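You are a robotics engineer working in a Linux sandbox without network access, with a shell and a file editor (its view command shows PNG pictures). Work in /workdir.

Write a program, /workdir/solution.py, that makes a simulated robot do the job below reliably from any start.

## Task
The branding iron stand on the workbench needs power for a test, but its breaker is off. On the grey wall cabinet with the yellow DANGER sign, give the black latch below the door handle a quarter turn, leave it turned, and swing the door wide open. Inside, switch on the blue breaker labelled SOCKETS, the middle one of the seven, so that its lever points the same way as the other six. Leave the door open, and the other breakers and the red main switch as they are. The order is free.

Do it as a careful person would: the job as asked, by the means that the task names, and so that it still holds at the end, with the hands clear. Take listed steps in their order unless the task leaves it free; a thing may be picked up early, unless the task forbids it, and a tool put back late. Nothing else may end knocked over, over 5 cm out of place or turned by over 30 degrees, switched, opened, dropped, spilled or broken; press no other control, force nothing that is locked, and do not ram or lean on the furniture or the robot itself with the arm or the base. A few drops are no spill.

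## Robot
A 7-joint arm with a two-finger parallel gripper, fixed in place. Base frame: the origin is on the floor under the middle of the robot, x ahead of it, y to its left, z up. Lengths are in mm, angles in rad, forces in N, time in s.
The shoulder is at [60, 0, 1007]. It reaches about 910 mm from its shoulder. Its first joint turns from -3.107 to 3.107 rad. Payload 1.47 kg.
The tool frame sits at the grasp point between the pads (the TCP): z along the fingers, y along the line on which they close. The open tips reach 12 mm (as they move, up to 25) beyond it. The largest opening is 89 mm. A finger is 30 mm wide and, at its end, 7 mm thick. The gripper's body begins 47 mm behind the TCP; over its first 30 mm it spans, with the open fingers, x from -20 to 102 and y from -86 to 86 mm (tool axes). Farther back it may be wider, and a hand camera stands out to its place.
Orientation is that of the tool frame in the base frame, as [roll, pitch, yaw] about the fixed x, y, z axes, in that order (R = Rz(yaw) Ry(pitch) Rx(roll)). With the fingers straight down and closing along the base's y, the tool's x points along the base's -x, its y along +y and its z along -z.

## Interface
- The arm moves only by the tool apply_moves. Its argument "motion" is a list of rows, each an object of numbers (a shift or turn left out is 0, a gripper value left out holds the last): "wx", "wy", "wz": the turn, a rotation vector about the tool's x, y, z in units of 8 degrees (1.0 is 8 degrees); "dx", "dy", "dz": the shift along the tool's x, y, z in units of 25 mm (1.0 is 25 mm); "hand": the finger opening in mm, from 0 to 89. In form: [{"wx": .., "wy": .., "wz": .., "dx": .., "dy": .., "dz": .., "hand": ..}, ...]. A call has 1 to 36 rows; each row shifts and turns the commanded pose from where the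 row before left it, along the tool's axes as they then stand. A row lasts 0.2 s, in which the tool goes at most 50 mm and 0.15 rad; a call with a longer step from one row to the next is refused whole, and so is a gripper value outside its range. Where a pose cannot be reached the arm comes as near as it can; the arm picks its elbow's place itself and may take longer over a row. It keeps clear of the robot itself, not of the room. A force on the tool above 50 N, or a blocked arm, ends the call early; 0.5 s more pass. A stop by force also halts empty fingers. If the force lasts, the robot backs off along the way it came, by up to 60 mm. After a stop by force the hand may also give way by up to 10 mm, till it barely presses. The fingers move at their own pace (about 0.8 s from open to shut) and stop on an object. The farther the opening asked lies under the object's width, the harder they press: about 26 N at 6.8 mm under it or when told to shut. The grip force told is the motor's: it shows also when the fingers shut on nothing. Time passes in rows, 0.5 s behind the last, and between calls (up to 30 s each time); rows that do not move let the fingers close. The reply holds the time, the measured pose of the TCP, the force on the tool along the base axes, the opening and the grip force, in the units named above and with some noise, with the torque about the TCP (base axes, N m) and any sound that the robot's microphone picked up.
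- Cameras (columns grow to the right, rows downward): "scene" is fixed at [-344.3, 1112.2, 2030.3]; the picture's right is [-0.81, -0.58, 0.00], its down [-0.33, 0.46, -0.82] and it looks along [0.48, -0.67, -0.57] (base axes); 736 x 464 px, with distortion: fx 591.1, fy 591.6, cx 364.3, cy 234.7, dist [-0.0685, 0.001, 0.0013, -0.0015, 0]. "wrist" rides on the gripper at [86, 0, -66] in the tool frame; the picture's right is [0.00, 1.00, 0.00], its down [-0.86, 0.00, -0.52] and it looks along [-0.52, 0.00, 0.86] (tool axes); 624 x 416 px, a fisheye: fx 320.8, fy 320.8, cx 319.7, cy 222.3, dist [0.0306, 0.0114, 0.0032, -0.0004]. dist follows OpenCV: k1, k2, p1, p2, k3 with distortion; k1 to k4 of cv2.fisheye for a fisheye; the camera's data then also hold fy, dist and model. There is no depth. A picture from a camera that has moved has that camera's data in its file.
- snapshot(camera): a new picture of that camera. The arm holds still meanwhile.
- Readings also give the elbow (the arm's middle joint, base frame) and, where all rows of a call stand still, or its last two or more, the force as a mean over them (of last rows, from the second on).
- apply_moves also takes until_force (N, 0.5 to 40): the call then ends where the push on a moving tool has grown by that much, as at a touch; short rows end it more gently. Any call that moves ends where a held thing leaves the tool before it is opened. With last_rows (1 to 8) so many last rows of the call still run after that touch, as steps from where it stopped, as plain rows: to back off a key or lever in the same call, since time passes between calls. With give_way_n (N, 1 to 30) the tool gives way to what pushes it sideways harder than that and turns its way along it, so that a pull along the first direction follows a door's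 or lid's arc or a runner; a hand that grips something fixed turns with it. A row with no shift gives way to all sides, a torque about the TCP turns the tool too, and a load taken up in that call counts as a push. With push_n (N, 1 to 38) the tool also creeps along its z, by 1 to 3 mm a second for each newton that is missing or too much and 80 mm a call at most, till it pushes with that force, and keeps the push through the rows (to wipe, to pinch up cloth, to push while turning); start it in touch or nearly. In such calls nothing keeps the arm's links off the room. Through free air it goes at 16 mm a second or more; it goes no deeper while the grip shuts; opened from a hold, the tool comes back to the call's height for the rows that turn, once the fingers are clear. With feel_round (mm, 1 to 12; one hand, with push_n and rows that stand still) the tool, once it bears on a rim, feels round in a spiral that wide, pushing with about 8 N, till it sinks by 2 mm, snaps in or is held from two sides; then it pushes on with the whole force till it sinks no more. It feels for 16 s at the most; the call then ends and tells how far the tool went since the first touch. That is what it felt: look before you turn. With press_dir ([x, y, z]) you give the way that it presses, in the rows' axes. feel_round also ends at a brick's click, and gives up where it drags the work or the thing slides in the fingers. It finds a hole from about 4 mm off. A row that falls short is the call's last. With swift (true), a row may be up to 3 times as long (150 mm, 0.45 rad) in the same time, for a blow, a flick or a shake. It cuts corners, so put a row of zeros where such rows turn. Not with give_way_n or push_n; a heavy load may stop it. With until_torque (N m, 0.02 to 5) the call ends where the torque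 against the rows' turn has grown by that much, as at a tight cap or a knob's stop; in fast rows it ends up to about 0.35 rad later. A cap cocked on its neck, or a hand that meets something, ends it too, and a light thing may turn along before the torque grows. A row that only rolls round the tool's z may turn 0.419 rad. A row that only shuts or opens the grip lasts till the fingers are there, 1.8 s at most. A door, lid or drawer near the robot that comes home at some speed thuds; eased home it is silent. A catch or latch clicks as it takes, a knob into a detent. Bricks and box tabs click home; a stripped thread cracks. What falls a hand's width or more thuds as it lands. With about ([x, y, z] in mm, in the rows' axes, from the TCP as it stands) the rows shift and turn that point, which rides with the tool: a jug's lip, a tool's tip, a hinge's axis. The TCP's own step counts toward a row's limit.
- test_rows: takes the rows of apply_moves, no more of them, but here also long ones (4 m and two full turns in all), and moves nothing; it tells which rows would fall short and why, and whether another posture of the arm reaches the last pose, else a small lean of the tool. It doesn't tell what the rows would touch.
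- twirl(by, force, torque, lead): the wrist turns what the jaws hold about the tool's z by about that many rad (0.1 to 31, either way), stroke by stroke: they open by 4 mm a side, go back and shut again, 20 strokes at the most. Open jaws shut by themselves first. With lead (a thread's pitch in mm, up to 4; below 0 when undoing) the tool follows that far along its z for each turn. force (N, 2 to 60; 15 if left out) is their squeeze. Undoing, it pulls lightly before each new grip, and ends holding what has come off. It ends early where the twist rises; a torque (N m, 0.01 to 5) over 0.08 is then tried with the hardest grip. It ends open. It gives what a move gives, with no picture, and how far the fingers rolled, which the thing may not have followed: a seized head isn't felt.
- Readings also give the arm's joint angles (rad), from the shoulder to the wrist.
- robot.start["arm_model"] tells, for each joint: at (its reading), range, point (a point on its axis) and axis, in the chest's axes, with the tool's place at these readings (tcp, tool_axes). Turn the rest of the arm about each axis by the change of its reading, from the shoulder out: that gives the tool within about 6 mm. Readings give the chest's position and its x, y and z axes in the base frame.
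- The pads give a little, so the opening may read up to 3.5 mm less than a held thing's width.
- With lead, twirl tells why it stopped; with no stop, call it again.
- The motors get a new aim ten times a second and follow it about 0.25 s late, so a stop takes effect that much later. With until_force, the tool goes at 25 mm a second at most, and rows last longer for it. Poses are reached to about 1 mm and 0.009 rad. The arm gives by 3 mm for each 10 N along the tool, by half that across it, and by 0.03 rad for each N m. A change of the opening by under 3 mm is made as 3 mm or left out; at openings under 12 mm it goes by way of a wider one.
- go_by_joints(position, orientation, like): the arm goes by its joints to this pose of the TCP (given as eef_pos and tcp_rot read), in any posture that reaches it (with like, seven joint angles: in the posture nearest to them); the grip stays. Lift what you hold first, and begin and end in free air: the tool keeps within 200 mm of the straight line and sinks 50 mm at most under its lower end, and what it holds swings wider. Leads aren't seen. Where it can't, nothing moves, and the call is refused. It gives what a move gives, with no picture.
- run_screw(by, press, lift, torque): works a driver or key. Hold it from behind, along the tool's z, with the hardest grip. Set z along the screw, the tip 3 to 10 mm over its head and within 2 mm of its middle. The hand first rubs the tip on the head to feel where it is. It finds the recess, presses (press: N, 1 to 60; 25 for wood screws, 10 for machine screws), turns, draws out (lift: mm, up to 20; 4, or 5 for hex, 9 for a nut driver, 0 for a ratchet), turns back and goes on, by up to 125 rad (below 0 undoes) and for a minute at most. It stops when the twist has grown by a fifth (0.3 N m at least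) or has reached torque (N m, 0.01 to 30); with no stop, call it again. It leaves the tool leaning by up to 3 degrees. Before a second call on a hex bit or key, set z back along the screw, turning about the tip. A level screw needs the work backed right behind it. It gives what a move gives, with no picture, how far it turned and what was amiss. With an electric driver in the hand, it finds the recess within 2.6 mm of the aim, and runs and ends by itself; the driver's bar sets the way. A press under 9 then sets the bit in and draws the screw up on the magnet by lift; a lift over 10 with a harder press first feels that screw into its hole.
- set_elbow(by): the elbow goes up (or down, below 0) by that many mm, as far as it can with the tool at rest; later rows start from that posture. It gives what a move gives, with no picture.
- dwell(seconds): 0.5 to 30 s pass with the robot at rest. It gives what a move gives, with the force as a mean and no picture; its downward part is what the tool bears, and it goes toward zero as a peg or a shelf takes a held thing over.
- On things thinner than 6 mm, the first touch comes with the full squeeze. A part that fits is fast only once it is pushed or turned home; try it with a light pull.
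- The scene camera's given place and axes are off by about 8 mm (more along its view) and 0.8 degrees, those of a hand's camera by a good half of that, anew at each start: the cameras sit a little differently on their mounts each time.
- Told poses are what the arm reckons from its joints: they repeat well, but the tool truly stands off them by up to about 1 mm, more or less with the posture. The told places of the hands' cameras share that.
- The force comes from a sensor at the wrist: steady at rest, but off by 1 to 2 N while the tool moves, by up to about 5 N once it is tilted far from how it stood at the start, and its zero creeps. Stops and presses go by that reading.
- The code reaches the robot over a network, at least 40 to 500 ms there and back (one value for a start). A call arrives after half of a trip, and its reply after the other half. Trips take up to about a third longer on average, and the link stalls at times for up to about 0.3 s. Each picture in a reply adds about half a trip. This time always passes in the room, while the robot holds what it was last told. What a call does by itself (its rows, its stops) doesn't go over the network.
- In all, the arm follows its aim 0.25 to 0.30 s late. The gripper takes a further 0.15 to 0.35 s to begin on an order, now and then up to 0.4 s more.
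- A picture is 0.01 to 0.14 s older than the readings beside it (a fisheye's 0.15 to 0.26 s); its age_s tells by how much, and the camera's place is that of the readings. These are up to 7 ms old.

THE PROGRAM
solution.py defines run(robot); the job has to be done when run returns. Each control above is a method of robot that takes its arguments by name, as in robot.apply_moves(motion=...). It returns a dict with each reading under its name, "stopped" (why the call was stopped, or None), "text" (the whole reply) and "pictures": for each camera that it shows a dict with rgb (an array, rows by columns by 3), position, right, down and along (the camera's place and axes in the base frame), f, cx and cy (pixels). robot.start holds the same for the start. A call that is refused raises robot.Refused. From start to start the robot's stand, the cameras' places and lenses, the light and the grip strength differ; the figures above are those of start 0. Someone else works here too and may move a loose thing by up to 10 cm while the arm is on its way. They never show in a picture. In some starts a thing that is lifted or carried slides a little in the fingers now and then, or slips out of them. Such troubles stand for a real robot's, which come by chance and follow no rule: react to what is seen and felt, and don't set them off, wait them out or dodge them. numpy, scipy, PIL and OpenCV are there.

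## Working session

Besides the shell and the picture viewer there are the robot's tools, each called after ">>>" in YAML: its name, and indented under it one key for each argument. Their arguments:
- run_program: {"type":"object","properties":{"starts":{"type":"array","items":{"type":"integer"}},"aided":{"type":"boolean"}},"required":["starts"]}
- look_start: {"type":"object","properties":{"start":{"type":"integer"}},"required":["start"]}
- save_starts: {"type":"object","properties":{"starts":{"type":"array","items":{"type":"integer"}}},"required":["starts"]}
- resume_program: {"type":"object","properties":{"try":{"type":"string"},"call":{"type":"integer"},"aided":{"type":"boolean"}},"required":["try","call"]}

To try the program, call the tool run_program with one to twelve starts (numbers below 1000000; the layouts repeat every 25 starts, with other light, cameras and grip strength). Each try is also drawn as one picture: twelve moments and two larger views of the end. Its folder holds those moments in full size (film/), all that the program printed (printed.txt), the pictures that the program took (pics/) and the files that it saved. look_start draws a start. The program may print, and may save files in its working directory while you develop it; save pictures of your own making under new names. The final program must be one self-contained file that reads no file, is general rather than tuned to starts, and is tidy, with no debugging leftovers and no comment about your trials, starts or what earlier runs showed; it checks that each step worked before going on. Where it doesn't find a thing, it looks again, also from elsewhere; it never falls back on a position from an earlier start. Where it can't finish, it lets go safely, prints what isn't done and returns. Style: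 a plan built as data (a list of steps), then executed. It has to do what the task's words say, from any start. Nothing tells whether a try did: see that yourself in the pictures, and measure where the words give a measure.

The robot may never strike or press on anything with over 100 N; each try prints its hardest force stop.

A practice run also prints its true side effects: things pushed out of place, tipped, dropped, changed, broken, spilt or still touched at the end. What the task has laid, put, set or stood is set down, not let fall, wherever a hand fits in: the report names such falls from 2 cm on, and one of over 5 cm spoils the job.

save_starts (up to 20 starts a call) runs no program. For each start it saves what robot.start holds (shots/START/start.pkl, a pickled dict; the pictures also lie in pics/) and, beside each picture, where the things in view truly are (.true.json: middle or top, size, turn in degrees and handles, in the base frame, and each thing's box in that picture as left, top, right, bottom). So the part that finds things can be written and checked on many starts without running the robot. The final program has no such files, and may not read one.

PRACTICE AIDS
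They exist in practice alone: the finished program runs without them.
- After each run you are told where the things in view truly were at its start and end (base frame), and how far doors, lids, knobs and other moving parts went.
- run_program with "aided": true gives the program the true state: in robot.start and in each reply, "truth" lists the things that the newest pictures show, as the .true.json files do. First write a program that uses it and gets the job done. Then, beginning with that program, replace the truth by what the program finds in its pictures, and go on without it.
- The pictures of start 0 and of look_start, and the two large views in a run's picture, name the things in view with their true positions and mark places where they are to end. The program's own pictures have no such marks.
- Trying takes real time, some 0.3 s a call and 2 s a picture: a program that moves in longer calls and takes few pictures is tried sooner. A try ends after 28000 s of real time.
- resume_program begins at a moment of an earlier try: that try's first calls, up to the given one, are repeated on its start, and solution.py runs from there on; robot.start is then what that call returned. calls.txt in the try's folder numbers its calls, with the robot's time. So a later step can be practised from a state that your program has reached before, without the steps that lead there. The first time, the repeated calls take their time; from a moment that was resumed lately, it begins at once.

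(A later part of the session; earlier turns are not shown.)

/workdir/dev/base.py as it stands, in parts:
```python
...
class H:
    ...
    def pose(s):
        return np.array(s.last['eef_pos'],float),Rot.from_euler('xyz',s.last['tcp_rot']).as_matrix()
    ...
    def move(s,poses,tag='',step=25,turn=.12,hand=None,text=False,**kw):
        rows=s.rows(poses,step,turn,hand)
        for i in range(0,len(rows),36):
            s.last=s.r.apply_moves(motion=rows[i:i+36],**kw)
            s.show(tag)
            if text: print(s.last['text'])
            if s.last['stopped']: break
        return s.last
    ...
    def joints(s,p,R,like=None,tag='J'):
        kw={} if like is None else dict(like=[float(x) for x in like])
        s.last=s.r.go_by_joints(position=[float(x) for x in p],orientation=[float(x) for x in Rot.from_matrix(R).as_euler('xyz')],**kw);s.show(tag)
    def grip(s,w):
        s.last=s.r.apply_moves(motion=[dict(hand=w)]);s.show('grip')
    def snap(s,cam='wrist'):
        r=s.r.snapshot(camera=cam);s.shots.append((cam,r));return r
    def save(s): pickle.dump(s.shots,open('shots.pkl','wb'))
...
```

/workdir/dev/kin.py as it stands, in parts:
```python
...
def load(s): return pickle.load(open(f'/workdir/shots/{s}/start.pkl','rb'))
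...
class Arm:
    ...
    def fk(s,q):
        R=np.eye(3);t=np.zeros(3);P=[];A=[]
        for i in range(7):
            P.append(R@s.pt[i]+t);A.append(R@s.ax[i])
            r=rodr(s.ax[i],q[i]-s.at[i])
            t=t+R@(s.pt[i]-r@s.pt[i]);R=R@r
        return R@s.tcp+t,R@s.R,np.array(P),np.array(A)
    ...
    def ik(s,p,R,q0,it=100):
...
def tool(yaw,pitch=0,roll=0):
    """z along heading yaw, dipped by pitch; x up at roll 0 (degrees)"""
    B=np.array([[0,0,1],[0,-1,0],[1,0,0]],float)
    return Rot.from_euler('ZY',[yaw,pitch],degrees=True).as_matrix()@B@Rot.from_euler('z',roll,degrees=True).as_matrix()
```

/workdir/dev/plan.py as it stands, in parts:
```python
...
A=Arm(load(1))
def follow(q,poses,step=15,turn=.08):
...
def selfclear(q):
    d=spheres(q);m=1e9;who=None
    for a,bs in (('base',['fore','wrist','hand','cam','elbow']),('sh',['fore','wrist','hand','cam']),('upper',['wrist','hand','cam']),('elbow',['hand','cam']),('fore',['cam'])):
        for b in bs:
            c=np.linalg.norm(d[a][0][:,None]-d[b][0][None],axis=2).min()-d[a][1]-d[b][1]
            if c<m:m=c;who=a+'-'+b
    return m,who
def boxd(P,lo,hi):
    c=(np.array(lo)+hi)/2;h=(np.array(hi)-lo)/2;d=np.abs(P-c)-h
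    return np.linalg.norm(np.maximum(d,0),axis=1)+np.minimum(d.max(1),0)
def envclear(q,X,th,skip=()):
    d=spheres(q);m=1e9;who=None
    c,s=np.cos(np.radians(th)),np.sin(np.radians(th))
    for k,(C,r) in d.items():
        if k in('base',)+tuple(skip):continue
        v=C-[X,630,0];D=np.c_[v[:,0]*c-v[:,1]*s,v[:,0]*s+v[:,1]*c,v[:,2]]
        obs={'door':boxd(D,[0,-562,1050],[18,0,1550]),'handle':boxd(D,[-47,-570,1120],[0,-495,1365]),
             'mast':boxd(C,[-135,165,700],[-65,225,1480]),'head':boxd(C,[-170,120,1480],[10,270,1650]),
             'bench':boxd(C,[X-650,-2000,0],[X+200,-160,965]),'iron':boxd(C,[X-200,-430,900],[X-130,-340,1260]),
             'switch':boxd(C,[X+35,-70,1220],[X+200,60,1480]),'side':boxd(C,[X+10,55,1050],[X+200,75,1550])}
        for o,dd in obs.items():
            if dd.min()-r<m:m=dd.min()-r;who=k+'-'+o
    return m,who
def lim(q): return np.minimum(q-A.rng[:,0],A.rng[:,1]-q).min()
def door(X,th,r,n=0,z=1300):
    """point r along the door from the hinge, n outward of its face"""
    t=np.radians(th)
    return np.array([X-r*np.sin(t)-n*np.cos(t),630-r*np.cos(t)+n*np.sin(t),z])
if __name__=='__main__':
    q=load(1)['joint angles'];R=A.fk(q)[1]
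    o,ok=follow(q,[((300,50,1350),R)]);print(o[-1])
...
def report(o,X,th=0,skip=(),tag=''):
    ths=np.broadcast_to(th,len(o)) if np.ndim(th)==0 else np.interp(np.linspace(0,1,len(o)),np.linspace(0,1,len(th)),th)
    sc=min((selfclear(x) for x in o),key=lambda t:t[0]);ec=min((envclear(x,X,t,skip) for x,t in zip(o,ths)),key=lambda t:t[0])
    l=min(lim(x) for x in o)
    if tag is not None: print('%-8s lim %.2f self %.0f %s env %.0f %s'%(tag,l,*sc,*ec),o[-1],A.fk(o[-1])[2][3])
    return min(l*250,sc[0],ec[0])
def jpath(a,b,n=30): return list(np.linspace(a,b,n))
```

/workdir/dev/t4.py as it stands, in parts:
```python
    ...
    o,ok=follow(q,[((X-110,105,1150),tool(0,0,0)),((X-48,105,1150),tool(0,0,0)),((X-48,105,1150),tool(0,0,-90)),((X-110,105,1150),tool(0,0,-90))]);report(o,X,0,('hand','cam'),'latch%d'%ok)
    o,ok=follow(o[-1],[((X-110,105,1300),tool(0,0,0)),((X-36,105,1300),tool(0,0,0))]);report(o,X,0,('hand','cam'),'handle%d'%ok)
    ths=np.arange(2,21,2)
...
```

View /workdir/pics/mast.png

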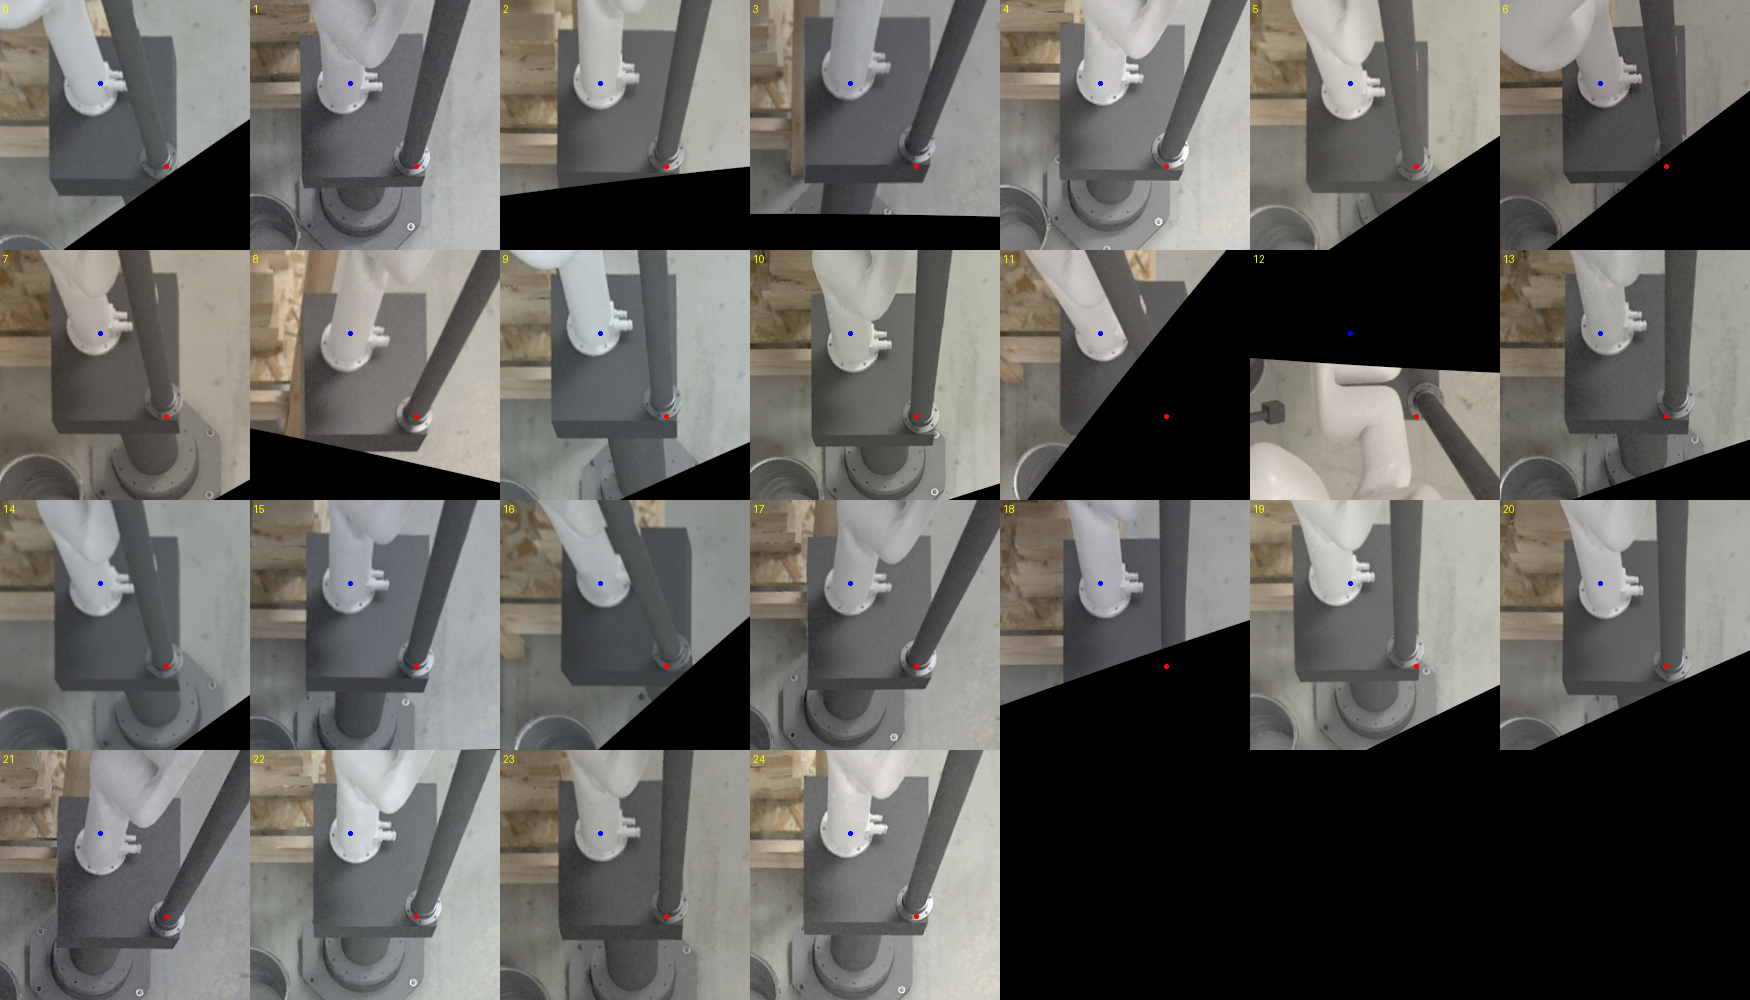

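```bash
cd /workdir/dev; python3 - <<'E'
s=open('plan.py').read()
s=s.replace("boxd(C,[-135,165,700],[-65,225,1480]),'head':boxd(C,[-170,120,1480],[10,270,1650])","np.hypot(C[:,0]+100,C[:,1]-178)-32,'head':boxd(C,[-165,105,1480],[5,260,1650])")
s=s.replace("[X+200,-160,965]","[X+200,-150,955]")
open('plan.py','w').write(s)
E
cat > t5.py <<'E'
from plan import *
import sys,time
rng=np.random.default_rng(int(sys.argv[1]))
def path(X,v):
    th1,pitch,roll,z,d0,y1,r0,r1=v
    y0=90-th1+d0
    R0=tool(y0,pitch,roll)
    pre=[(door(X,th1,650,-60,z),R0),(door(X,th1,r0,-60,z),R0)]
    ths=np.linspace(th1,103,9)
    push=[(door(X,t,r0+(r1-r0)*u,-40,z),tool(y0+(y1-y0)*u,pitch,roll)) for t,u in zip(ths,np.linspace(0,1,9))]
    return pre,push,ths
def score(v,like,verbose=False):
    m=1e9
    for X in (522,622):
        pre,push,ths=path(X,v)
        q=A.ik(*pre[0],like,40)
        if q is None:return -999,None
        if X==522:q0=q
        o,ok=follow(q,pre[1:],40,.2)
        if not ok:return -999,None
        m=min(m,rep(o,X,v[0],(),verbose))
        if m<20 and not verbose:return m-100,q0
        o,ok=follow(o[-1],push,45,.2)
        if not ok:return -999,None
        m=min(m,rep(o,X,ths,('hand','cam'),verbose))
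    return m,q0
def rep(o,X,th,skip,verbose):
    if verbose: report(o,X,th,skip,'X%d'%X)
    ths=np.broadcast_to(th,len(o)) if np.ndim(th)==0 else np.interp(np.linspace(0,1,len(o)),np.linspace(0,1,len(th)),th)
    return min(min(lim(x)*250,selfclear(x)[0]-20,envclear(x,X,t,skip)[0]*1.3) for x,t in zip(o,ths))
res=[];t0=time.time()
while time.time()-t0<200:
    v=[rng.choice([20,25,30]),rng.choice([0,15,30,45]),rng.choice([0,90,-90,180],p=[.4,.2,.2,.2]),rng.choice([1250,1300,1380,1450]),rng.choice([30,40]),rng.choice([70,90,105]),500,rng.choice([400,450,500])]
    s,q=score(v,rng.uniform(A.rng[:,0],A.rng[:,1])*.8)
    if q is not None: res.append((s,v,q))
res.sort(key=lambda r:-r[0]);print(len(res))
for s,v,q in res[:14]: print('%.0f'%s,[int(x) for x in v],q,A.fk(q)[2][3])
score(res[0][1],res[0][2],True)
E
(OMP_NUM_THREADS=1 python3 t5.py 1 > o1.txt &  OMP_NUM_THREADS=1 python3 t5.py 2 > o2.txt; wait); cat o1.txt o2.txt
```

```text
2881
54 [30, 30, 90, 1300, 40, 105, 500, 450] [ 0.99 -1.13 -0.67  1.95  0.37  1.75  0.5 ] [ -47.5  -225.03 1169.92]
54 [25, 30, 90, 1300, 40, 105, 500, 400] [ 1.15 -0.98 -0.85  1.75  0.35  1.86  0.37] [   4.47 -221.38 1198.4 ]
54 [25, 30, 90, 1250, 40, 90, 500, 400] [ 1.08 -1.05 -0.87  1.92  0.3   1.79  0.3 ] [ -15.78 -229.26 1181.44]
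54 [25, 0, 90, 1250, 40, 105, 500, 400] [ 0.64 -0.66 -1.05  2.13  0.92  2.03 -0.18] [ -39.75 -131.83 1254.73]
54 [25, 0, 90, 1380, 40, 105, 500, 400] [ 0.83 -0.73 -0.98  1.83  1.04  1.95  0.19] [ -25.07 -158.57 1244.33]
51 [25, 0, 0, 1300, 40, 105, 500, 450] [ 0.98 -1.06 -1.    2.07  0.75  1.71 -1.39] [ -39.1  -225.31 1174.78]
50 [30, 30, 90, 1250, 40, 90, 500, 450] [ 1.08 -1.33 -0.69  2.13  0.21  1.66  0.57] [ -40.27 -258.36 1116.29]
49 [25, 0, 180, 1450, 40, 105, 500, 400] [ 1.07 -0.8  -0.95  1.61  0.99  1.83  1.98] [   6.21 -187.27 1232.27]
49 [25, 0, 180, 1450, 40, 105, 500, 400] [ 1.27 -1.02 -0.86  1.64  0.75  1.63  2.12] [  30.09 -233.51 1189.49]
48 [30, 15, 90, 1380, 40, 90, 500, 400] [ 1.27 -1.28 -0.63  1.88  0.36  1.54  0.75] [   9.46 -265.99 1131.24]
48 [25, 15, 0, 1250, 40, 90, 500, 400] [ 1.11 -1.23 -0.94  2.06  0.39  1.66 -1.25] [ -18.95 -257.01 1135.27]
48 [30, 15, 0, 1250, 40, 105, 500, 450] [ 0.79 -1.22 -0.8   2.25  0.54  1.65 -1.29] [ -97.34 -213.85 1142.11]
48 [30, 15, 0, 1250, 40, 105, 500, 400] [ 0.56 -1.   -0.78  2.22  0.69  1.82 -1.48] [-111.64 -151.93 1197.2 ]
47 [25, 0, 0, 1380, 40, 105, 500, 450] [ 1.02 -0.94 -0.95  1.85  0.87  1.76 -1.27] [ -18.78 -208.57 1204.52]
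X522     lim 0.90 self 157 fore-cam env 42 hand-door [ 1.16 -0.86 -0.66  1.97  0.45  1.44  0.44] [  11.48 -192.14 1229.34]
X522     lim 0.90 self 170 fore-cam env 43 wrist-head [1.1  0.2  0.45 1.38 0.36 0.6  1.05] [  86.45  103.09 1284.94]
X622     lim 1.09 self 159 fore-cam env 42 hand-door [ 1.5  -0.69 -1.    1.69  0.4   1.47  0.36] [  91.88 -168.57 1250.42]
X622     lim 1.03 self 169 fore-cam env 59 elbow-mast [ 1.44  0.27 -0.18  1.23  0.74  0.81  0.74] [  85.92  125.2  1275.74]
2907
60 [25, 0, 90, 1380, 30, 105, 500, 400] [ 0.81 -0.95 -0.85  1.95  0.9   1.66  0.28] [ -61.3  -185.72 1205.78]
56 [25, 15, 90, 1380, 40, 105, 500, 400] [ 1.16 -0.91 -0.91  1.64  0.64  1.84  0.42] [  13.   -211.14 1211.76]
54 [30, 30, 90, 1300, 40, 105, 500, 400] [ 0.74 -0.95 -0.68  1.93  0.53  1.87  0.3 ] [ -75.37 -169.73 1210.93]
54 [25, 30, 90, 1250, 40, 105, 500, 500] [ 1.17 -1.15 -0.85  1.93  0.23  1.76  0.39] [  -1.74 -248.52 1159.18]
53 [25, 15, 90, 1250, 40, 105, 500, 400] [ 0.63 -0.65 -0.95  1.99  0.76  2.02 -0.14] [ -37.88 -124.09 1259.42]
51 [25, 0, 0, 1250, 40, 105, 500, 400] [ 0.99 -1.18 -1.06  2.19  0.63  1.64 -1.42] [ -44.75 -243.62 1142.73]
51 [30, 0, 180, 1250, 40, 105, 500, 450] [ 0.73 -1.27 -0.91  2.4   0.7   1.59  1.76] [-114.4  -211.28 1124.  ]
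51 [25, 0, 0, 1250, 40, 105, 500, 400] [ 0.96 -1.12 -1.06  2.18  0.67  1.68 -1.46] [ -48.2  -232.93 1157.92]
50 [25, 15, 90, 1380, 30, 105, 500, 400] [ 1.15 -1.09 -0.77  1.77  0.47  1.61  0.58] [  -6.7  -236.37 1175.56]
49 [25, 0, 180, 1450, 40, 105, 500, 400] [ 1.39 -1.14 -0.79  1.66  0.61  1.53  2.21] [  52.19 -253.55 1163.14]
49 [25, 15, 90, 1250, 40, 105, 500, 450] [ 0.85 -0.88 -0.98  2.02  0.63  1.85  0.03] [ -43.99 -184.06 1216.82]
48 [25, 30, 90, 1300, 40, 105, 500, 500] [ 1.2  -1.03 -0.84  1.75  0.31  1.84  0.42] [  11.24 -230.94 1188.7 ]
48 [30, 15, 0, 1300, 40, 105, 500, 400] [ 0.89 -1.2  -0.75  2.12  0.55  1.65 -1.17] [ -74.73 -224.53 1149.05]
48 [30, 15, 0, 1250, 40, 105, 500, 400] [ 0.9  -1.33 -0.8   2.26  0.45  1.59 -1.19] [ -82.18 -239.39 1112.95]
X522     lim 1.08 self 163 fore-cam env 46 cam-side [ 0.93 -0.74 -0.72  2.01  1.07  1.38  0.15] [ -13.52 -157.1  1249.11]
X522     lim 0.82 self 174 fore-cam env 54 wrist-head [0.81 0.15 0.72 1.44 1.41 0.31 0.07] [  91.05   82.92 1291.16]
X622     lim 1.27 self 164 fore-cam env 46 cam-side [ 1.36 -0.55 -1.13  1.71  1.05  1.42  0.11] [  78.66 -142.57 1267.78]
X622     lim 0.97 self 173 fore-cam env 76 elbow-mast [ 1.24  0.21 -0.02  1.32  1.52  0.62  0.07] [  97.27  104.86 1283.03]
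```

```bash
cd /workdir/dev; cat >> plan.py <<'E'
def ikn(p,R,like,w=np.ones(7),q0=None):
    like=np.array(like,float)
    def f(q):
        pp,RR,_,_=A.fk(q)
        return np.r_[(pp-p)/3,Rot.from_matrix(RR@R.T).as_rotvec()*100,(q-like)*w]
    r=least_squares(f,np.clip(like if q0 is None else q0,A.rng[:,0]+.11,A.rng[:,1]-.11),bounds=(A.rng[:,0]+.1,A.rng[:,1]-.1))
    return r.x,np.linalg.norm(r.fun[:6])
E
cat > t6.py <<'E'
from plan import *
LOOK=[1.1,-.79,.17,2.34,1.69,-1.22,-1.58]
for X in (522,572,622):
    print('X',X)
    q,_=ikn(np.array([X-90,106,1300.]),tool(0),[.95,-.55,-.15,2.4,1.35,-.95,-1.3])
    o,ok=follow(q,[((X-38,106,1300),tool(0))]);report(o,X,0,('hand','cam'),'handle%d'%ok)
    th=25;ths=np.linspace(0,th,10)[1:]
    o,ok=follow(o[-1],[(door(X,t,524,38),tool(t*.4)) for t in ths]);report(o,X,ths,('hand','cam'),'pull%d'%ok)
    R=tool(th*.4)
    o,ok=follow(o[-1],[(door(X,th,524,38)-R[:,2]*42,R),(door(X,th,640,70),R)]);report(o,X,th,('hand',),'off%d'%ok)
    for r,n,z,yaw,like in ((680,0,1330,45,[.95,-.8,-.4,2.4,1.3,.3,-1.3]),(660,-70,1350,95,[.95,-.85,-.85,2,.9,1.6,-1.3])):
        q,e=ikn(door(X,th,r,n,z),tool(yaw),like)
        o=jpath(o[-1],q);report(o,X,th,(),'hop%.1f'%e)
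    o,ok=follow(o[-1],[(door(X,th,500,-70,1350),tool(95))]);report(o,X,th,(),'in%d'%ok)
    ths=np.linspace(th,103,12)
    o,ok=follow(o[-1],[(door(X,t,500-80*u,-40,1350),tool(95+10*u)) for t,u in zip(ths,np.linspace(0,1,12))]);report(o,X,ths,('hand','cam'),'push%d'%ok)
    o,ok=follow(o[-1],[(door(X,103,400,-150,1350),tool(90))]);report(o,X,103,('hand',),'away%d'%ok)
    for p,yaw,like in (((X-170,480,1350),45,[1,-.2,-.1,1.8,1.4,-.4,-1.3]),((X-100,350,1330),0,[1,-.3,0,2,1.5,-1,-1.3])):
        q,e=ikn(np.array(p,float),tool(yaw),like)
        o=jpath(o[-1],q);report(o,X,103,(),'hop%.1f'%e)
    o,ok=follow(o[-1],[((X+50,350,1280),tool(0)),((X+50,350,1330),tool(0))]);report(o,X,103,('hand',),'brk%d'%ok)
E
python3 t6.py
```

```text
X 522
handle1  lim 0.66 self 118 fore-cam env 85 sh-mast [ 0.98 -0.52 -0.14  2.34  1.3  -0.91 -1.25] [   9.24  -88.63 1286.71]
pull1    lim 0.41 self 103 fore-cam env 27 fore-mast [ 1.18 -0.75  0.37  2.4   1.79 -1.25 -1.46] [ -21.31 -144.99 1254.12]
off1     lim 0.20 self 90 fore-cam env -24 wrist-mast [ 1.33 -1.04  0.46  2.42  1.98 -1.46 -1.7 ] [ -16.45 -217.16 1196.02]
hop0.0   lim 0.20 self 90 fore-cam env -11 wrist-mast [ 0.14 -1.62 -0.38  2.58  0.7   1.01 -0.89] [-229.81  -59.49 1041.27]
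hop0.0   lim 0.40 self 139 fore-cam env 61 sh-mast [ 0.83 -0.99 -0.91  2.    0.85  1.66 -1.33] [ -63.9  -195.72 1194.27]
in1      lim 1.03 self 139 fore-cam env 36 hand-door [ 0.97 -0.78 -0.78  2.07  1.03  1.35 -1.47] [  -9.99 -168.97 1242.06]
push1    lim 0.71 self 146 fore-cam env 48 fore-mast [ 0.82  0.15  0.76  1.49  1.58  0.26 -1.68] [  88.21   83.09 1291.41]
away1    lim 1.08 self 152 fore-cam env 25 fore-mast [ 0.78 -0.33  0.7   1.85  1.97  0.13 -1.76] [  -4.54  -16.32 1297.2 ]
hop0.0   lim 1.06 self 138 fore-cam env 25 fore-mast [ 1.21 -0.13  0.16  1.85  1.37 -0.6  -1.3 ] [  56.24   14.19 1304.33]
hop0.0   lim 0.33 self 99 fore-cam env 76 elbow-mast [ 1.19  0.13  0.13  1.58  1.52 -1.32 -1.43] [  87.25   86.5  1290.48]
brk1     lim 0.33 self 99 fore-cam env 76 elbow-mast [ 1.    0.38  0.02  1.22  1.55 -1.02 -1.54] [ 144.28  132.96 1259.53]
X 572
handle1  lim 0.75 self 123 fore-cam env 85 sh-mast [ 0.96 -0.4  -0.24  2.26  1.18 -0.82 -1.15] [  31.19  -63.08 1296.56]
pull1    lim 0.52 self 110 fore-cam env 68 fore-mast [ 1.14 -0.73  0.25  2.42  1.68 -1.14 -1.42] [ -17.79 -138.63 1258.85]
off1     lim 0.33 self 98 fore-cam env 20 wrist-mast [ 1.29 -1.07  0.33  2.48  1.9  -1.32 -1.71] [ -20.51 -219.46 1191.62]
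hop0.0   lim 0.33 self 98 fore-cam env 22 wrist-mast [ 0.21 -1.48 -0.39  2.58  0.76  0.88 -1.  ] [-216.6   -80.89 1082.22]
hop0.0   lim 0.55 self 138 fore-cam env 63 sh-mast [ 0.98 -0.9  -1.02  1.89  0.84  1.64 -1.37] [ -21.   -201.5  1210.86]
in1      lim 1.12 self 138 fore-cam env 36 hand-door [ 1.17 -0.69 -0.95  1.93  1.01  1.36 -1.5 ] [  36.72 -166.27 1252.98]
push1    lim 0.78 self 145 fore-cam env 72 fore-head [ 1.12  0.14  0.29  1.47  1.6   0.42 -1.65] [  85.9    87.75 1290.22]
away1    lim 1.16 self 151 fore-cam env 63 fore-head [ 1.13 -0.25  0.32  1.84  1.89  0.14 -1.82] [  34.24  -15.43 1303.2 ]
hop0.0   lim 1.16 self 144 fore-cam env 63 fore-head [ 1.17 -0.1   0.08  1.83  1.25 -0.49 -1.21] [  65.55   23.53 1303.7 ]
hop0.0   lim 0.44 self 105 fore-cam env 82 elbow-mast [ 1.14  0.19  0.08  1.5   1.51 -1.21 -1.44] [ 101.44   98.73 1284.69]
brk1     lim 0.44 self 105 fore-cam env 79 sh-mast [ 0.92  0.54  0.02  0.95  1.62 -0.94 -1.68] [ 176.91  156.2  1231.66]
X 622
handle1  lim 0.84 self 129 fore-cam env 85 sh-mast [ 0.95 -0.27 -0.34  2.16  1.07 -0.73 -1.05] [  56.46  -34.89 1302.65]
pull1    lim 0.63 self 116 fore-cam env 85 sh-mast [ 1.1  -0.69  0.14  2.42  1.56 -1.03 -1.37] [ -12.25 -126.78 1266.61]
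off1     lim 0.48 self 106 fore-cam env 33 cam-handle [ 1.23 -1.07  0.2   2.51  1.8  -1.18 -1.7 ] [ -27.65 -214.93 1193.68]
hop0.0   lim 0.48 self 106 fore-cam env 55 hand-handle [ 0.31 -1.33 -0.41  2.54  0.81  0.76 -1.11] [-193.5  -104.22 1123.6 ]
hop0.0   lim 0.62 self 139 fore-cam env 67 sh-mast [ 1.18 -0.85 -1.14  1.75  0.82  1.62 -1.38] [  25.76 -207.73 1217.69]
in1      lim 1.18 self 139 fore-cam env 36 hand-door [ 1.44 -0.65 -1.17  1.77  0.96  1.35 -1.49] [  86.86 -166.67 1252.33]
push1    lim 0.86 self 146 fore-cam env 69 elbow-mast [ 1.35  0.18 -0.1   1.42  1.63  0.58 -1.62] [  87.73   99.99 1285.95]
away1    lim 1.26 self 152 fore-cam env 63 cam-door [ 1.41 -0.22 -0.03  1.83  1.79  0.19 -1.8 ] [  59.54  -12.2  1304.46]
hop0.1   lim 1.26 self 150 fore-cam env 81 fore-head [ 1.14 -0.04 -0.02  1.81  1.05 -0.38 -1.02] [  77.78   35.96 1301.95]
hop0.0   lim 0.55 self 111 fore-cam env 81 sh-mast [ 1.08  0.27  0.03  1.39  1.52 -1.11 -1.47] [ 119.66  114.46 1275.15]
brk0     lim 0.55 self 111 fore-cam env 79 sh-mast [ 0.85  0.72  0.04  0.7   1.67 -0.88 -1.77] [ 213.08  175.93 1191.77]
```

```bash
cd /workdir/dev; cat > t7.py <<'E'
from plan import *
import sys,time
rng=np.random.default_rng(int(sys.argv[1]))
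def path(X,v):
    yh,ph,zh,th1,ye,pitch,roll,z,y0,y1,r1=v
    Rh=tool(yh,ph);Re=tool(ye,ph);R0=tool(y0,pitch,roll)
    g=door(X,0,524,38,zh)
    ths=np.linspace(0,th1,5)[1:]
    segs=[([(g-Rh[:,2]*60,Rh)],0,('hand','cam')),([(g,Rh)],0,('hand','cam')),
      ([(door(X,t,524,38,zh),tool(yh+(ye-yh)*t/th1,ph)) for t in ths],np.r_[0,ths],('hand','cam')),
      ([(door(X,th1,524,38,zh)-Re[:,2]*42,Re)],th1,('hand','cam')),
      ([(door(X,th1,640,55,zh),tool(ye+15,ph)),(door(X,th1,650,-65,z),R0),(door(X,th1,500,-65,z),R0)],th1,('hand',))]
    ths=np.linspace(th1,103,9)
    segs.append(([(door(X,t,500+(r1-500)*u,-40,z),tool(y0+(y1-y0)*u,pitch,roll)) for t,u in zip(ths,np.linspace(0,1,9))],ths,('hand','cam')))
    return segs
def score(v,like,verbose=False,Xs=(522,622)):
    m=1e9;q0=None
    for X in Xs:
        segs=path(X,v)
        q=A.ik(*segs[0][0][0],like,40)
        if q is None:return -999,None
        if q0 is None:q0=q;like=q
        o=[q]
        for poses,th,skip in segs[1:]:
            o,ok=follow(o[-1],poses,45,.2)
            if not ok:return -999,None
            m=min(m,rep(o,X,th,skip,verbose))
            if m<20 and not verbose:return m-100,q0
    return m,q0
def rep(o,X,th,skip,verbose):
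    if verbose: report(o,X,th,skip,'X%d'%X)
    ths=np.broadcast_to(th,len(o)) if np.ndim(th)==0 else np.interp(np.linspace(0,1,len(o)),np.linspace(0,1,len(th)),th)
    return min(min(lim(x)*250,selfclear(x)[0]-20,envclear(x,X,t,skip)[0]*1.3) for x,t in zip(o,ths))
if __name__=='__main__':
  res=[];t0=time.time()
  while time.time()-t0<240:
    yh=rng.choice([10,20,30]);th1=rng.choice([20,23,26])
    v=[yh,rng.choice([10,20,30]),rng.choice([1280,1300]),th1,rng.choice([50,60])-th1,rng.choice([0,15,30]),rng.choice([0,90]),rng.choice([1250,1300,1380]),rng.choice([120,130])-th1,rng.choice([95,105,115]),rng.choice([380,420,460])]
    s,q=score(v,np.array([.8,-.6,-.4,2,0,1,0])+rng.normal(size=7)*[.6,.3,.5,.2,1,.3,1])
    if q is not None: res.append((s,v,q))
  res.sort(key=lambda r:-r[0]);print(len(res))
  for s,v,q in res[:10]: print('%.0f'%s,[int(x) for x in v],q,A.fk(q)[2][3])
  score(res[0][1],res[0][2],True)
E
(OMP_NUM_THREADS=1 python3 t7.py 1 > o1.txt &  OMP_NUM_THREADS=1 python3 t7.py 2 > o2.txt; wait); cat o1.txt o2.txt
```

```text
3673
60 [20, 10, 1300, 23, 37, 15, 0, 1380, 107, 115, 420] [ 0.02 -1.01  0.16  2.52  0.93  0.33 -0.81] [-161.63    4.33 1205.82]
59 [30, 20, 1300, 23, 37, 15, 0, 1300, 107, 95, 420] [ 0.13 -0.9  -0.06  2.34  0.67  0.64 -0.76] [-135.58  -29.55 1229.6 ]
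56 [30, 10, 1300, 26, 34, 0, 90, 1300, 94, 115, 460] [ 0.24 -0.98 -0.07  2.49  0.89  0.4  -0.97] [-147.36  -54.37 1213.72]
55 [30, 30, 1300, 20, 40, 15, 0, 1380, 100, 95, 380] [ 0.38 -0.82 -0.19  2.16  0.23  0.8  -0.42] [-103.79  -75.89 1243.86]
55 [30, 30, 1300, 26, 34, 15, 90, 1250, 104, 115, 380] [ 0.1  -0.8  -0.05  2.15  0.5   0.87 -0.61] [-111.8   -19.14 1249.46]
55 [20, 30, 1300, 26, 34, 15, 90, 1250, 104, 115, 380] [ 0.04 -0.84  0.06  2.19  0.36  0.78 -0.36] [-123.65   -4.75 1241.34]
54 [30, 30, 1300, 26, 34, 0, 90, 1300, 104, 105, 380] [ 0.01 -0.79 -0.    2.14  0.58  0.9  -0.67] [-112.     -1.33 1250.05]
54 [30, 30, 1300, 26, 34, 0, 0, 1300, 104, 105, 380] [ 0.   -0.79 -0.    2.14  0.58  0.9  -0.67] [-112.     -1.21 1250.05]
51 [30, 30, 1300, 26, 34, 15, 0, 1250, 94, 105, 460] [ 0.13 -0.8  -0.06  2.15  0.47  0.86 -0.59] [-111.46  -25.69 1249.1 ]
49 [30, 30, 1300, 26, 34, 15, 0, 1250, 104, 95, 380] [ 0.16 -0.8  -0.08  2.15  0.45  0.85 -0.58] [-111.04  -31.3  1248.74]
X522     lim 0.64 self 153 sh-fore env 57 elbow-mast [ 0.13 -0.78  0.16  2.43  1.03  0.14 -0.92] [-108.58  -13.63 1252.07]
X522     lim 0.50 self 129 sh-fore env 61 elbow-mast [ 0.12 -1.49  0.17  2.66  0.89  0.71 -0.65] [-226.86  -25.47 1082.86]
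X522     lim 0.42 self 129 sh-fore env 61 sh-mast [ 0.09 -1.6   0.08  2.65  0.79  0.86 -0.6 ] [-233.82  -22.39 1050.13]
X522     lim 0.40 self 137 sh-fore env 46 upper-bench [ 1.56 -0.79 -1.    1.59  0.58  1.55 -1.17] [ 101.76 -189.43 1232.98]
X522     lim 1.04 self 149 fore-cam env 54 wrist-switch [ 1.42  0.22 -0.07  1.21  1.03  0.76 -1.05] [  80.49  112.13 1281.92]
X622     lim 0.86 self 161 fore-cam env 70 elbow-mast [ 0.37 -0.41 -0.04  2.15  1.17  0.01 -1.18] [  -4.26  -27.7  1296.4 ]
X622     lim 0.60 self 149 sh-fore env 66 sh-mast [ 0.24 -1.09  0.12  2.56  1.01  0.43 -0.91] [-169.91  -50.55 1189.42]
X622     lim 0.57 self 147 sh-fore env 64 sh-mast [ 0.18 -1.23  0.07  2.59  0.92  0.57 -0.84] [-195.9   -42.85 1153.19]
X622     lim 0.57 self 129 fore-cam env 47 cam-handle [ 2.05 -0.68 -1.5   1.14  0.61  1.7  -1.21] [ 189.69 -135.57 1238.2 ]
X622     lim 1.00 self 141 fore-cam env 54 wrist-switch [ 1.38  0.38 -0.36  0.98  1.24  1.04 -1.13] [ 106.6   148.58 1260.59]
3637
61 [30, 10, 1300, 20, 30, 15, 0, 1380, 100, 105, 380] [ 0.19 -0.98 -0.05  2.48  0.95  0.43 -1.01] [-149.02  -42.86 1214.75]
60 [30, 10, 1300, 23, 37, 15, 0, 1300, 97, 95, 420] [ 0.05 -0.97  0.01  2.46  1.08  0.52 -1.09] [-151.6   -11.18 1216.22]
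59 [30, 20, 1300, 23, 37, 15, 0, 1300, 107, 115, 380] [-0.01 -0.9   0.01  2.32  0.8   0.71 -0.85] [-136.31    1.4  1230.88]
55 [30, 30, 1300, 20, 40, 0, 0, 1380, 100, 115, 380] [ 0.09 -0.8  -0.05  2.15  0.5   0.87 -0.62] [-111.81  -19.01 1249.46]
55 [20, 30, 1300, 23, 37, 15, 0, 1300, 97, 95, 420] [ 0.06 -0.84  0.05  2.19  0.35  0.78 -0.35] [-123.43   -7.92 1241.43]
55 [30, 30, 1300, 23, 37, 15, 0, 1380, 97, 115, 380] [ 0.17 -0.8  -0.09  2.15  0.43  0.85 -0.56] [-110.73  -34.78 1248.49]
55 [30, 30, 1300, 23, 37, 0, 0, 1300, 97, 115, 420] [-0.01 -0.79  0.    2.14  0.59  0.91 -0.68] [-111.92    1.89 1250.1 ]
55 [30, 30, 1300, 26, 34, 15, 0, 1380, 104, 115, 420] [ 0.11 -0.8  -0.05  2.15  0.49  0.86 -0.61] [-111.66  -22.17 1249.3 ]
54 [30, 20, 1300, 23, 27, 0, 0, 1380, 107, 105, 380] [ 0.19 -0.91 -0.08  2.34  0.6   0.62 -0.72] [-134.45  -41.89 1228.62]
49 [30, 30, 1300, 23, 27, 15, 0, 1250, 107, 105, 380] [ 0.18 -0.8  -0.09  2.15  0.43  0.84 -0.56] [-110.68  -35.22 1248.45]
X522     lim 0.68 self 167 fore-cam env 67 sh-mast [ 0.32 -0.78 -0.05  2.4   1.06  0.26 -1.12] [ -98.3   -55.42 1253.06]
X522     lim 0.50 self 126 sh-fore env 61 sh-mast [ 0.05 -1.45  0.22  2.66  0.87  0.64 -0.61] [-224.69   -1.85 1094.36]
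X522     lim 0.45 self 126 sh-fore env 60 sh-mast [ 0.02 -1.57  0.14  2.65  0.78  0.79 -0.55] [-233.33    2.25 1058.35]
X522     lim 0.44 self 133 sh-fore env 47 cam-door [ 1.48 -0.74 -1.    1.6   0.61  1.48 -1.18] [  87.56 -180.86 1241.99]
X522     lim 1.02 self 151 fore-cam env 54 wrist-head [ 1.25  0.15  0.13  1.32  0.87  0.58 -0.93] [  83.3    92.61 1288.89]
X622     lim 0.90 self 162 fore-cam env 75 sh-mast [ 0.53 -0.44 -0.25  2.12  1.22  0.22 -1.36] [  -1.26  -51.13 1293.86]
X622     lim 0.61 self 148 sh-fore env 66 sh-mast [ 0.19 -1.02  0.18  2.55  0.98  0.32 -0.85] [-161.42  -33.01 1203.38]
X622     lim 0.57 self 144 sh-fore env 63 sh-mast [ 0.12 -1.19  0.14  2.59  0.91  0.47 -0.78] [-191.14  -23.33 1165.34]
X622     lim 0.57 self 132 fore-cam env 47 cam-door [ 2.01 -0.63 -1.54  1.16  0.64  1.62 -1.22] [ 179.62 -132.6  1245.25]
X622     lim 1.05 self 144 fore-cam env 59 wrist-switch [ 1.28  0.29 -0.18  1.11  1.08  0.83 -1.06] [ 106.67  125.98 1272.55]
```

```bash
cd /workdir; cat > dev/t8.py <<'E'
from plan import *
def J(q,p,R,like,X,th,tag,skip=()):
    q1=A.ik(np.array(p,float),R,like);o=jpath(q,q1);report(o,X,th,skip,tag)
    P=np.array([A.fk(x)[0] for x in o]);d=P[-1]-P[0];d/=np.linalg.norm(d)
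    print('       off line %.0f sink %.0f maxx %.0f'%(np.linalg.norm(np.cross(P-P[0],d),axis=1).max(),min(P[0,2],P[-1,2])-P[:,2].min(),P[:,0].max()));return q1
def C(q,poses,X,th,tag,skip=('hand',)):
    o,ok=follow(q,poses);report(o,X,th,skip,tag+str(int(ok)));return o[-1]
if __name__=='__main__':
  for s,X in ((1,522),(18,572),(0,622)):
    print('X',X)
    q=np.array(load(s)['joint angles']);p,R,_,_=A.fk(q)
    q=C(q,[((290,p[1],1340),R)],X,0,'up')
    q=J(q,(300,30,1350),tool(0,70,0),[0,-.5,0,1.5,0,1.7,0],X,0,'home')
    q=J(q,(300,110,1380),tool(30,5),[.1,-1,0,2.3,1.1,.6,-1.1],X,0,'look1')
    q=J(q,(X-130,105,1220),tool(0),[.8,-.6,.05,2.75,1.2,-1.0,-.9],X,0,'look2')
    q=C(q,[((X-85,105,1150),tool(0)),((X-47,105,1150),tool(0)),((X-47,105,1150),tool(0,0,-95)),((X-85,105,1150),tool(0,0,-90)),((X-130,105,1260),tool(0,0,-30))],X,0,'latch')
    Rh=tool(25,18);g=door(X,0,524,38)
    q=J(q,g-Rh[:,2]*70,Rh,[.15,-.9,-.05,2.36,.75,.6,-.82],X,0,'preh',('hand',))
    q=C(q,[(g,Rh)],X,0,'handle')
    th=22;ths=np.linspace(0,th,8)
    q=C(q,[(door(X,t,524,38),tool(25+t*5/22,18)) for t in ths[1:]],X,ths,'pull')
    Re=tool(30,18);Rp=tool(100,15)
    q=C(q,[(door(X,th,524,38)-Re[:,2]*42,Re)],X,th,'off')
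    q=C(q,[(door(X,th,640,55),tool(45,18)),(door(X,th,650,-65,1340),Rp),(door(X,th,500,-65,1340),Rp)],X,th,'round')
    ths=np.linspace(th,102,12)
    q=C(q,[(door(X,t,500-100*u,-40,1340),tool(100+5*u,15)) for t,u in zip(ths,np.linspace(0,1,12))],X,ths,'push')
    q=C(q,[(door(X,102,380,-120,1340),tool(100,15))],X,102,'away')
    q=J(q,(X-150,420,1340),tool(25,0),[.9,0,0,1.7,1.3,-.4,-1.3],X,102,'look3')
    q=C(q,[((X-60,350,1330),tool(20)),((X+50,350,1270),tool(20)),((X+50,350,1330),tool(20))],X,102,'brk')
E
cd dev; python3 t8.py
```

```text
X 522
up1      lim 0.29 self 54 fore-cam env 83 sh-mast [ 0.79 -0.38 -0.33  1.17 -0.16  2.32 -2.77] [  28.96  -55.42 1297.89]
home     lim 0.29 self 54 fore-cam env 46 elbow-mast [ 0.01 -0.62  0.06  1.49  0.01  1.92  0.07] [ -66.72    2.17 1276.42]
       off line 7 sink 0 maxx 300
look1    lim 0.67 self 153 fore-cam env 30 wrist-head [-0.09 -1.35  0.09  2.45  0.94  0.77 -0.73] [-213.29   28.24 1121.81]
       off line 20 sink 0 maxx 306
look2    lim 0.42 self 114 sh-fore env 62 sh-mast [ 0.86 -0.72  0.18  2.74  1.39 -1.01 -1.03] [ -47.59 -111.98 1261.12]
       off line 67 sink 0 maxx 416
latch1   lim 0.24 self 75 sh-fore env 50 cam-handle [ 0.72 -0.76  0.26  2.6   1.52 -0.89 -1.73] [ -72.6   -98.35 1254.86]
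preh     lim 0.56 self 120 fore-cam env 62 elbow-mast [ 0.04 -0.97  0.03  2.39  0.7   0.59 -0.7 ] [-152.43   -6.98 1215.56]
       off line 51 sink 0 maxx 441
handle1  lim 0.77 self 175 fore-cam env 28 cam-handle [ 0.11 -0.77  0.08  2.36  0.78  0.39 -0.77] [-104.81  -14.23 1254.59]
pull1    lim 0.60 self 146 sh-fore env 21 cam-handle [ 0.05 -1.42  0.2   2.56  0.69  0.82 -0.45] [-222.32   -2.85 1101.72]
off1     lim 0.52 self 146 sh-fore env 21 cam-handle [ 0.04 -1.51  0.12  2.52  0.62  0.95 -0.42] [-229.17   -3.94 1078.05]
round1   lim 0.48 self 144 fore-cam env 48 cam-door [ 1.41 -0.87 -0.92  1.81  0.54  1.38 -1.2 ] [  68.49 -207.3  1220.69]
push1    lim 0.86 self 154 fore-cam env 41 cam-door [ 1.37  0.09  0.06  1.49  0.99  0.47 -1.05] [  72.76   77.71 1294.04]
away1    lim 1.34 self 170 fore-cam env 41 cam-door [ 1.36 -0.2   0.06  1.82  0.97  0.38 -1.01] [  55.2    -6.75 1304.59]
look3    lim 0.68 self 119 fore-cam env 74 fore-head [ 1.13 -0.05  0.28  1.78  1.48 -0.98 -1.38] [  61.57   37.54 1302.29]
       off line 66 sink 0 maxx 372
brk1     lim 0.68 self 119 fore-cam env 83 sh-mast [ 0.92  0.05 -0.    1.72  1.26 -0.6  -1.2 ] [ 101.65   54.12 1296.71]
X 572
up1      lim 0.35 self 53 fore-cam env 86 sh-mast [ 1.03 -0.43 -0.45  1.17 -0.25  2.35 -2.7 ] [  39.76  -78.67 1293.46]
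home     lim 0.35 self 53 fore-cam env 46 elbow-mast [ 0.01 -0.62  0.06  1.49  0.01  1.92  0.07] [ -66.72    2.17 1276.42]
       off line 10 sink 0 maxx 300
look1    lim 0.67 self 153 fore-cam env 30 wrist-head [-0.09 -1.35  0.09  2.45  0.94  0.77 -0.73] [-213.29   28.24 1121.81]
       off line 20 sink 0 maxx 306
look2    lim 0.46 self 123 fore-cam env 62 sh-mast [ 0.82 -0.6   0.05  2.7   1.18 -0.96 -0.91] [ -25.43  -86.92 1278.71]
       off line 66 sink 0 maxx 454
latch1   lim 0.35 self 110 sh-fore env 50 cam-handle [ 0.79 -0.62  0.09  2.56  1.31 -0.9  -1.62] [ -34.14  -88.35 1275.35]
preh     lim 0.60 self 121 fore-cam env 60 elbow-mast [ 0.09 -0.8   0.01  2.31  0.73  0.5  -0.77] [-112.45  -14.39 1249.32]
       off line 38 sink 0 maxx 490
handle1  lim 0.85 self 173 fore-cam env 28 cam-handle [ 0.17 -0.59  0.04  2.24  0.8   0.33 -0.83] [ -57.67  -17.78 1279.93]
pull1    lim 0.62 self 149 sh-fore env 21 cam-handle [ 0.07 -1.24  0.2   2.53  0.72  0.67 -0.53] [-201.13   -8.74 1149.89]
off1     lim 0.62 self 149 sh-fore env 21 cam-handle [ 0.05 -1.35  0.13  2.52  0.66  0.81 -0.5 ] [-214.66   -7.75 1121.82]
round1   lim 0.63 self 139 fore-cam env 48 cam-door [ 1.55 -0.74 -1.11  1.64  0.59  1.45 -1.27] [ 103.72 -182.41 1238.31]
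push1    lim 0.94 self 150 fore-cam env 41 cam-door [ 1.42  0.13 -0.12  1.42  1.08  0.59 -1.13] [  79.81   88.78 1290.39]
away1    lim 1.39 self 169 fore-cam env 41 cam-door [ 1.43 -0.16 -0.11  1.77  1.02  0.47 -1.11] [  65.99    2.44 1304.62]
look3    lim 0.79 self 124 fore-cam env 83 fore-head [ 1.09 -0.02  0.21  1.74  1.44 -0.87 -1.37] [  71.9    46.1  1300.83]
       off line 62 sink 0 maxx 422
brk1     lim 0.79 self 124 fore-cam env 82 sh-mast [ 0.9   0.17 -0.09  1.59  1.24 -0.5  -1.18] [ 125.85   76.04 1287.11]
X 622
up1      lim 0.61 self 50 fore-cam env 54 elbow-mast [-1.57 -0.59  0.55  1.12  0.49  2.48  2.44] [  87.6   126.31 1275.06]
home     lim 0.61 self 50 fore-cam env -3 fore-head [ 0.01 -0.62  0.06  1.49  0.01  1.92  0.07] [ -66.72    2.17 1276.42]
       off line 25 sink 0 maxx 300
look1    lim 0.67 self 153 fore-cam env 30 wrist-head [-0.09 -1.35  0.09  2.45  0.94  0.77 -0.73] [-213.29   28.24 1121.81]
       off line 20 sink 0 maxx 306
look2    lim 0.54 self 126 fore-cam env 62 sh-mast [ 0.77 -0.46 -0.05  2.62  1.   -0.91 -0.79] [   2.07  -60.53 1292.73]
       off line 69 sink 0 maxx 496
latch1   lim 0.48 self 112 fore-cam env 50 cam-handle [ 0.85 -0.5  -0.09  2.49  1.14 -0.88 -1.53] [   1.54  -73.46 1289.58]
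preh     lim 0.67 self 123 fore-cam env 66 elbow-mast [ 0.14 -0.63 -0.02  2.21  0.76  0.43 -0.83] [ -67.78  -18.84 1275.28]
       off line 28 sink 0 maxx 538
handle1  lim 0.95 self 172 fore-cam env 28 cam-handle [ 0.22 -0.42 -0.02  2.11  0.84  0.3  -0.9 ] [  -9.14  -16.31 1296.14]
pull1    lim 0.67 self 157 sh-fore env 21 cam-handle [ 0.11 -1.06  0.19  2.49  0.75  0.54 -0.61] [-169.68  -15.16 1195.94]
off1     lim 0.67 self 157 sh-fore env 21 cam-handle [ 0.08 -1.18  0.13  2.49  0.69  0.67 -0.58] [-190.82  -13.13 1167.  ]
round1   lim 0.66 self 134 fore-cam env 48 cam-door [ 1.78 -0.66 -1.36  1.43  0.62  1.52 -1.31] [ 146.46 -157.08 1244.74]
push1    lim 1.03 self 146 fore-cam env 41 cam-door [ 1.44  0.2  -0.28  1.33  1.17  0.73 -1.19] [  88.53  105.61 1283.78]
away1    lim 1.38 self 168 fore-cam env 41 cam-door [ 1.48 -0.11 -0.27  1.69  1.08  0.58 -1.18] [  75.55   16.69 1303.81]
look3    lim 0.90 self 130 fore-cam env 86 sh-mast [ 1.04  0.04  0.14  1.68  1.41 -0.76 -1.36] [  85.46   58.57 1297.72]
       off line 60 sink 0 maxx 472
brk1     lim 0.90 self 130 fore-cam env 80 sh-mast [ 0.95  0.31 -0.26  1.4   1.3  -0.37 -1.2 ] [ 151.03  104.   1270.55]
```

```bash
cd /workdir; cat > solution.py <<'E'
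import sys
sys.path.insert(0,'/workdir/dev')
from base import *
from plan import door,A
def run(robot):
    h=H(robot)
    X=robot.start['truth'][0]['pivot'][0]
    def tr(): print('   ',[(t['name'][-12:],t.get('now')) for t in h.last['truth']])
    def J(p,R,like,tag):
        q=A.ik(np.array(p,float),R,like);h.joints(p,R,q,tag);print('    wanted',q)
    J((330,20,1290),tool(0,70,0),[0,-.5,0,1.5,0,1.7,0],'home')
    J((330,80,1350),tool(25,0),[.3,-1,0,2.3,1.2,.4,-1.1],'look1');h.snap()
    J((X-130,105,1220),tool(0),[.8,-.6,.05,2.75,1.2,-1.0,-.9],'look2');h.snap()
    h.move([((X-85,105,1150),tool(0))],'l1',hand=40);h.snap()
    h.move([((X-47,105,1150),tool(0))],'l2',until_force=8,step=5)
    h.grip(0)
    p,R=h.pose()
    for a in (30,60,85,90,94,98):
        h.move([(p,tool(0,0,-a))],'turn',turn=.08);print(h.last['text'].split('chest axes')[1][60:]);
    h.grip(40)
    h.move([((X-85,105,1150),tool(0,0,-90)),((X-130,105,1260),tool(0,0,-30))],'back');h.snap()
    Rh=tool(25,18);g=door(X,0,524,38)
    J(g-Rh[:,2]*70,Rh,[.15,-.9,-.05,2.36,.75,.6,-.82],'preh');h.grip(34);h.snap()
    h.move([(g,Rh)],'h1',until_force=8,step=5);h.snap()
    h.grip(0)
    th=22;ths=np.linspace(0,th,8)
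    for t in ths[1:]: h.move([(door(X,t,524,38),tool(25+t*5/22,18))],'pull',step=10)
    h.snap();h.snap('scene');h.grip(28);h.snap()
    Re=tool(30,18);Rp=tool(100,15)
    h.move([(door(X,th,524,38)-Re[:,2]*42,Re)],'off',step=10);h.snap()
    h.move([(door(X,th,640,55),tool(45,18))],'round',hand=0);h.snap()
    h.move([(door(X,th,650,-65,1340),Rp)],'round');h.snap();h.snap('scene')
    h.move([(door(X,th,500,-65,1340),Rp)],'in');h.snap();h.snap('scene')
    ths=np.linspace(th,100,13)
    for t,u in zip(ths,np.linspace(0,1,13)):
        h.move([(door(X,t,500-100*u,-40,1340),tool(100+5*u,15))],'push%d'%t,step=12);
        if int(u*12+.5)%3==0: h.snap();print([(t['name'][-12:],t.get('now')) for t in h.shots[-1][1]['truth']])
    h.snap('scene')
    h.move([(door(X,100,380,-120,1340),tool(100,15))],'away');h.snap()
    J((X-150,420,1340),tool(25,0),[.9,0,0,1.7,1.3,-.4,-1.3],'look3');h.snap()
    h.move([((X-120,350,1340),tool(0))],'look4');print(h.snap()['truth'])
    h.move([((X-20,350,1300),tool(0))],'look5');h.snap()
    h.move([((X-20,350,1300),tool(15))],'look6');h.snap();h.snap('scene')
    h.save()
E
```

```text
(no output)
```

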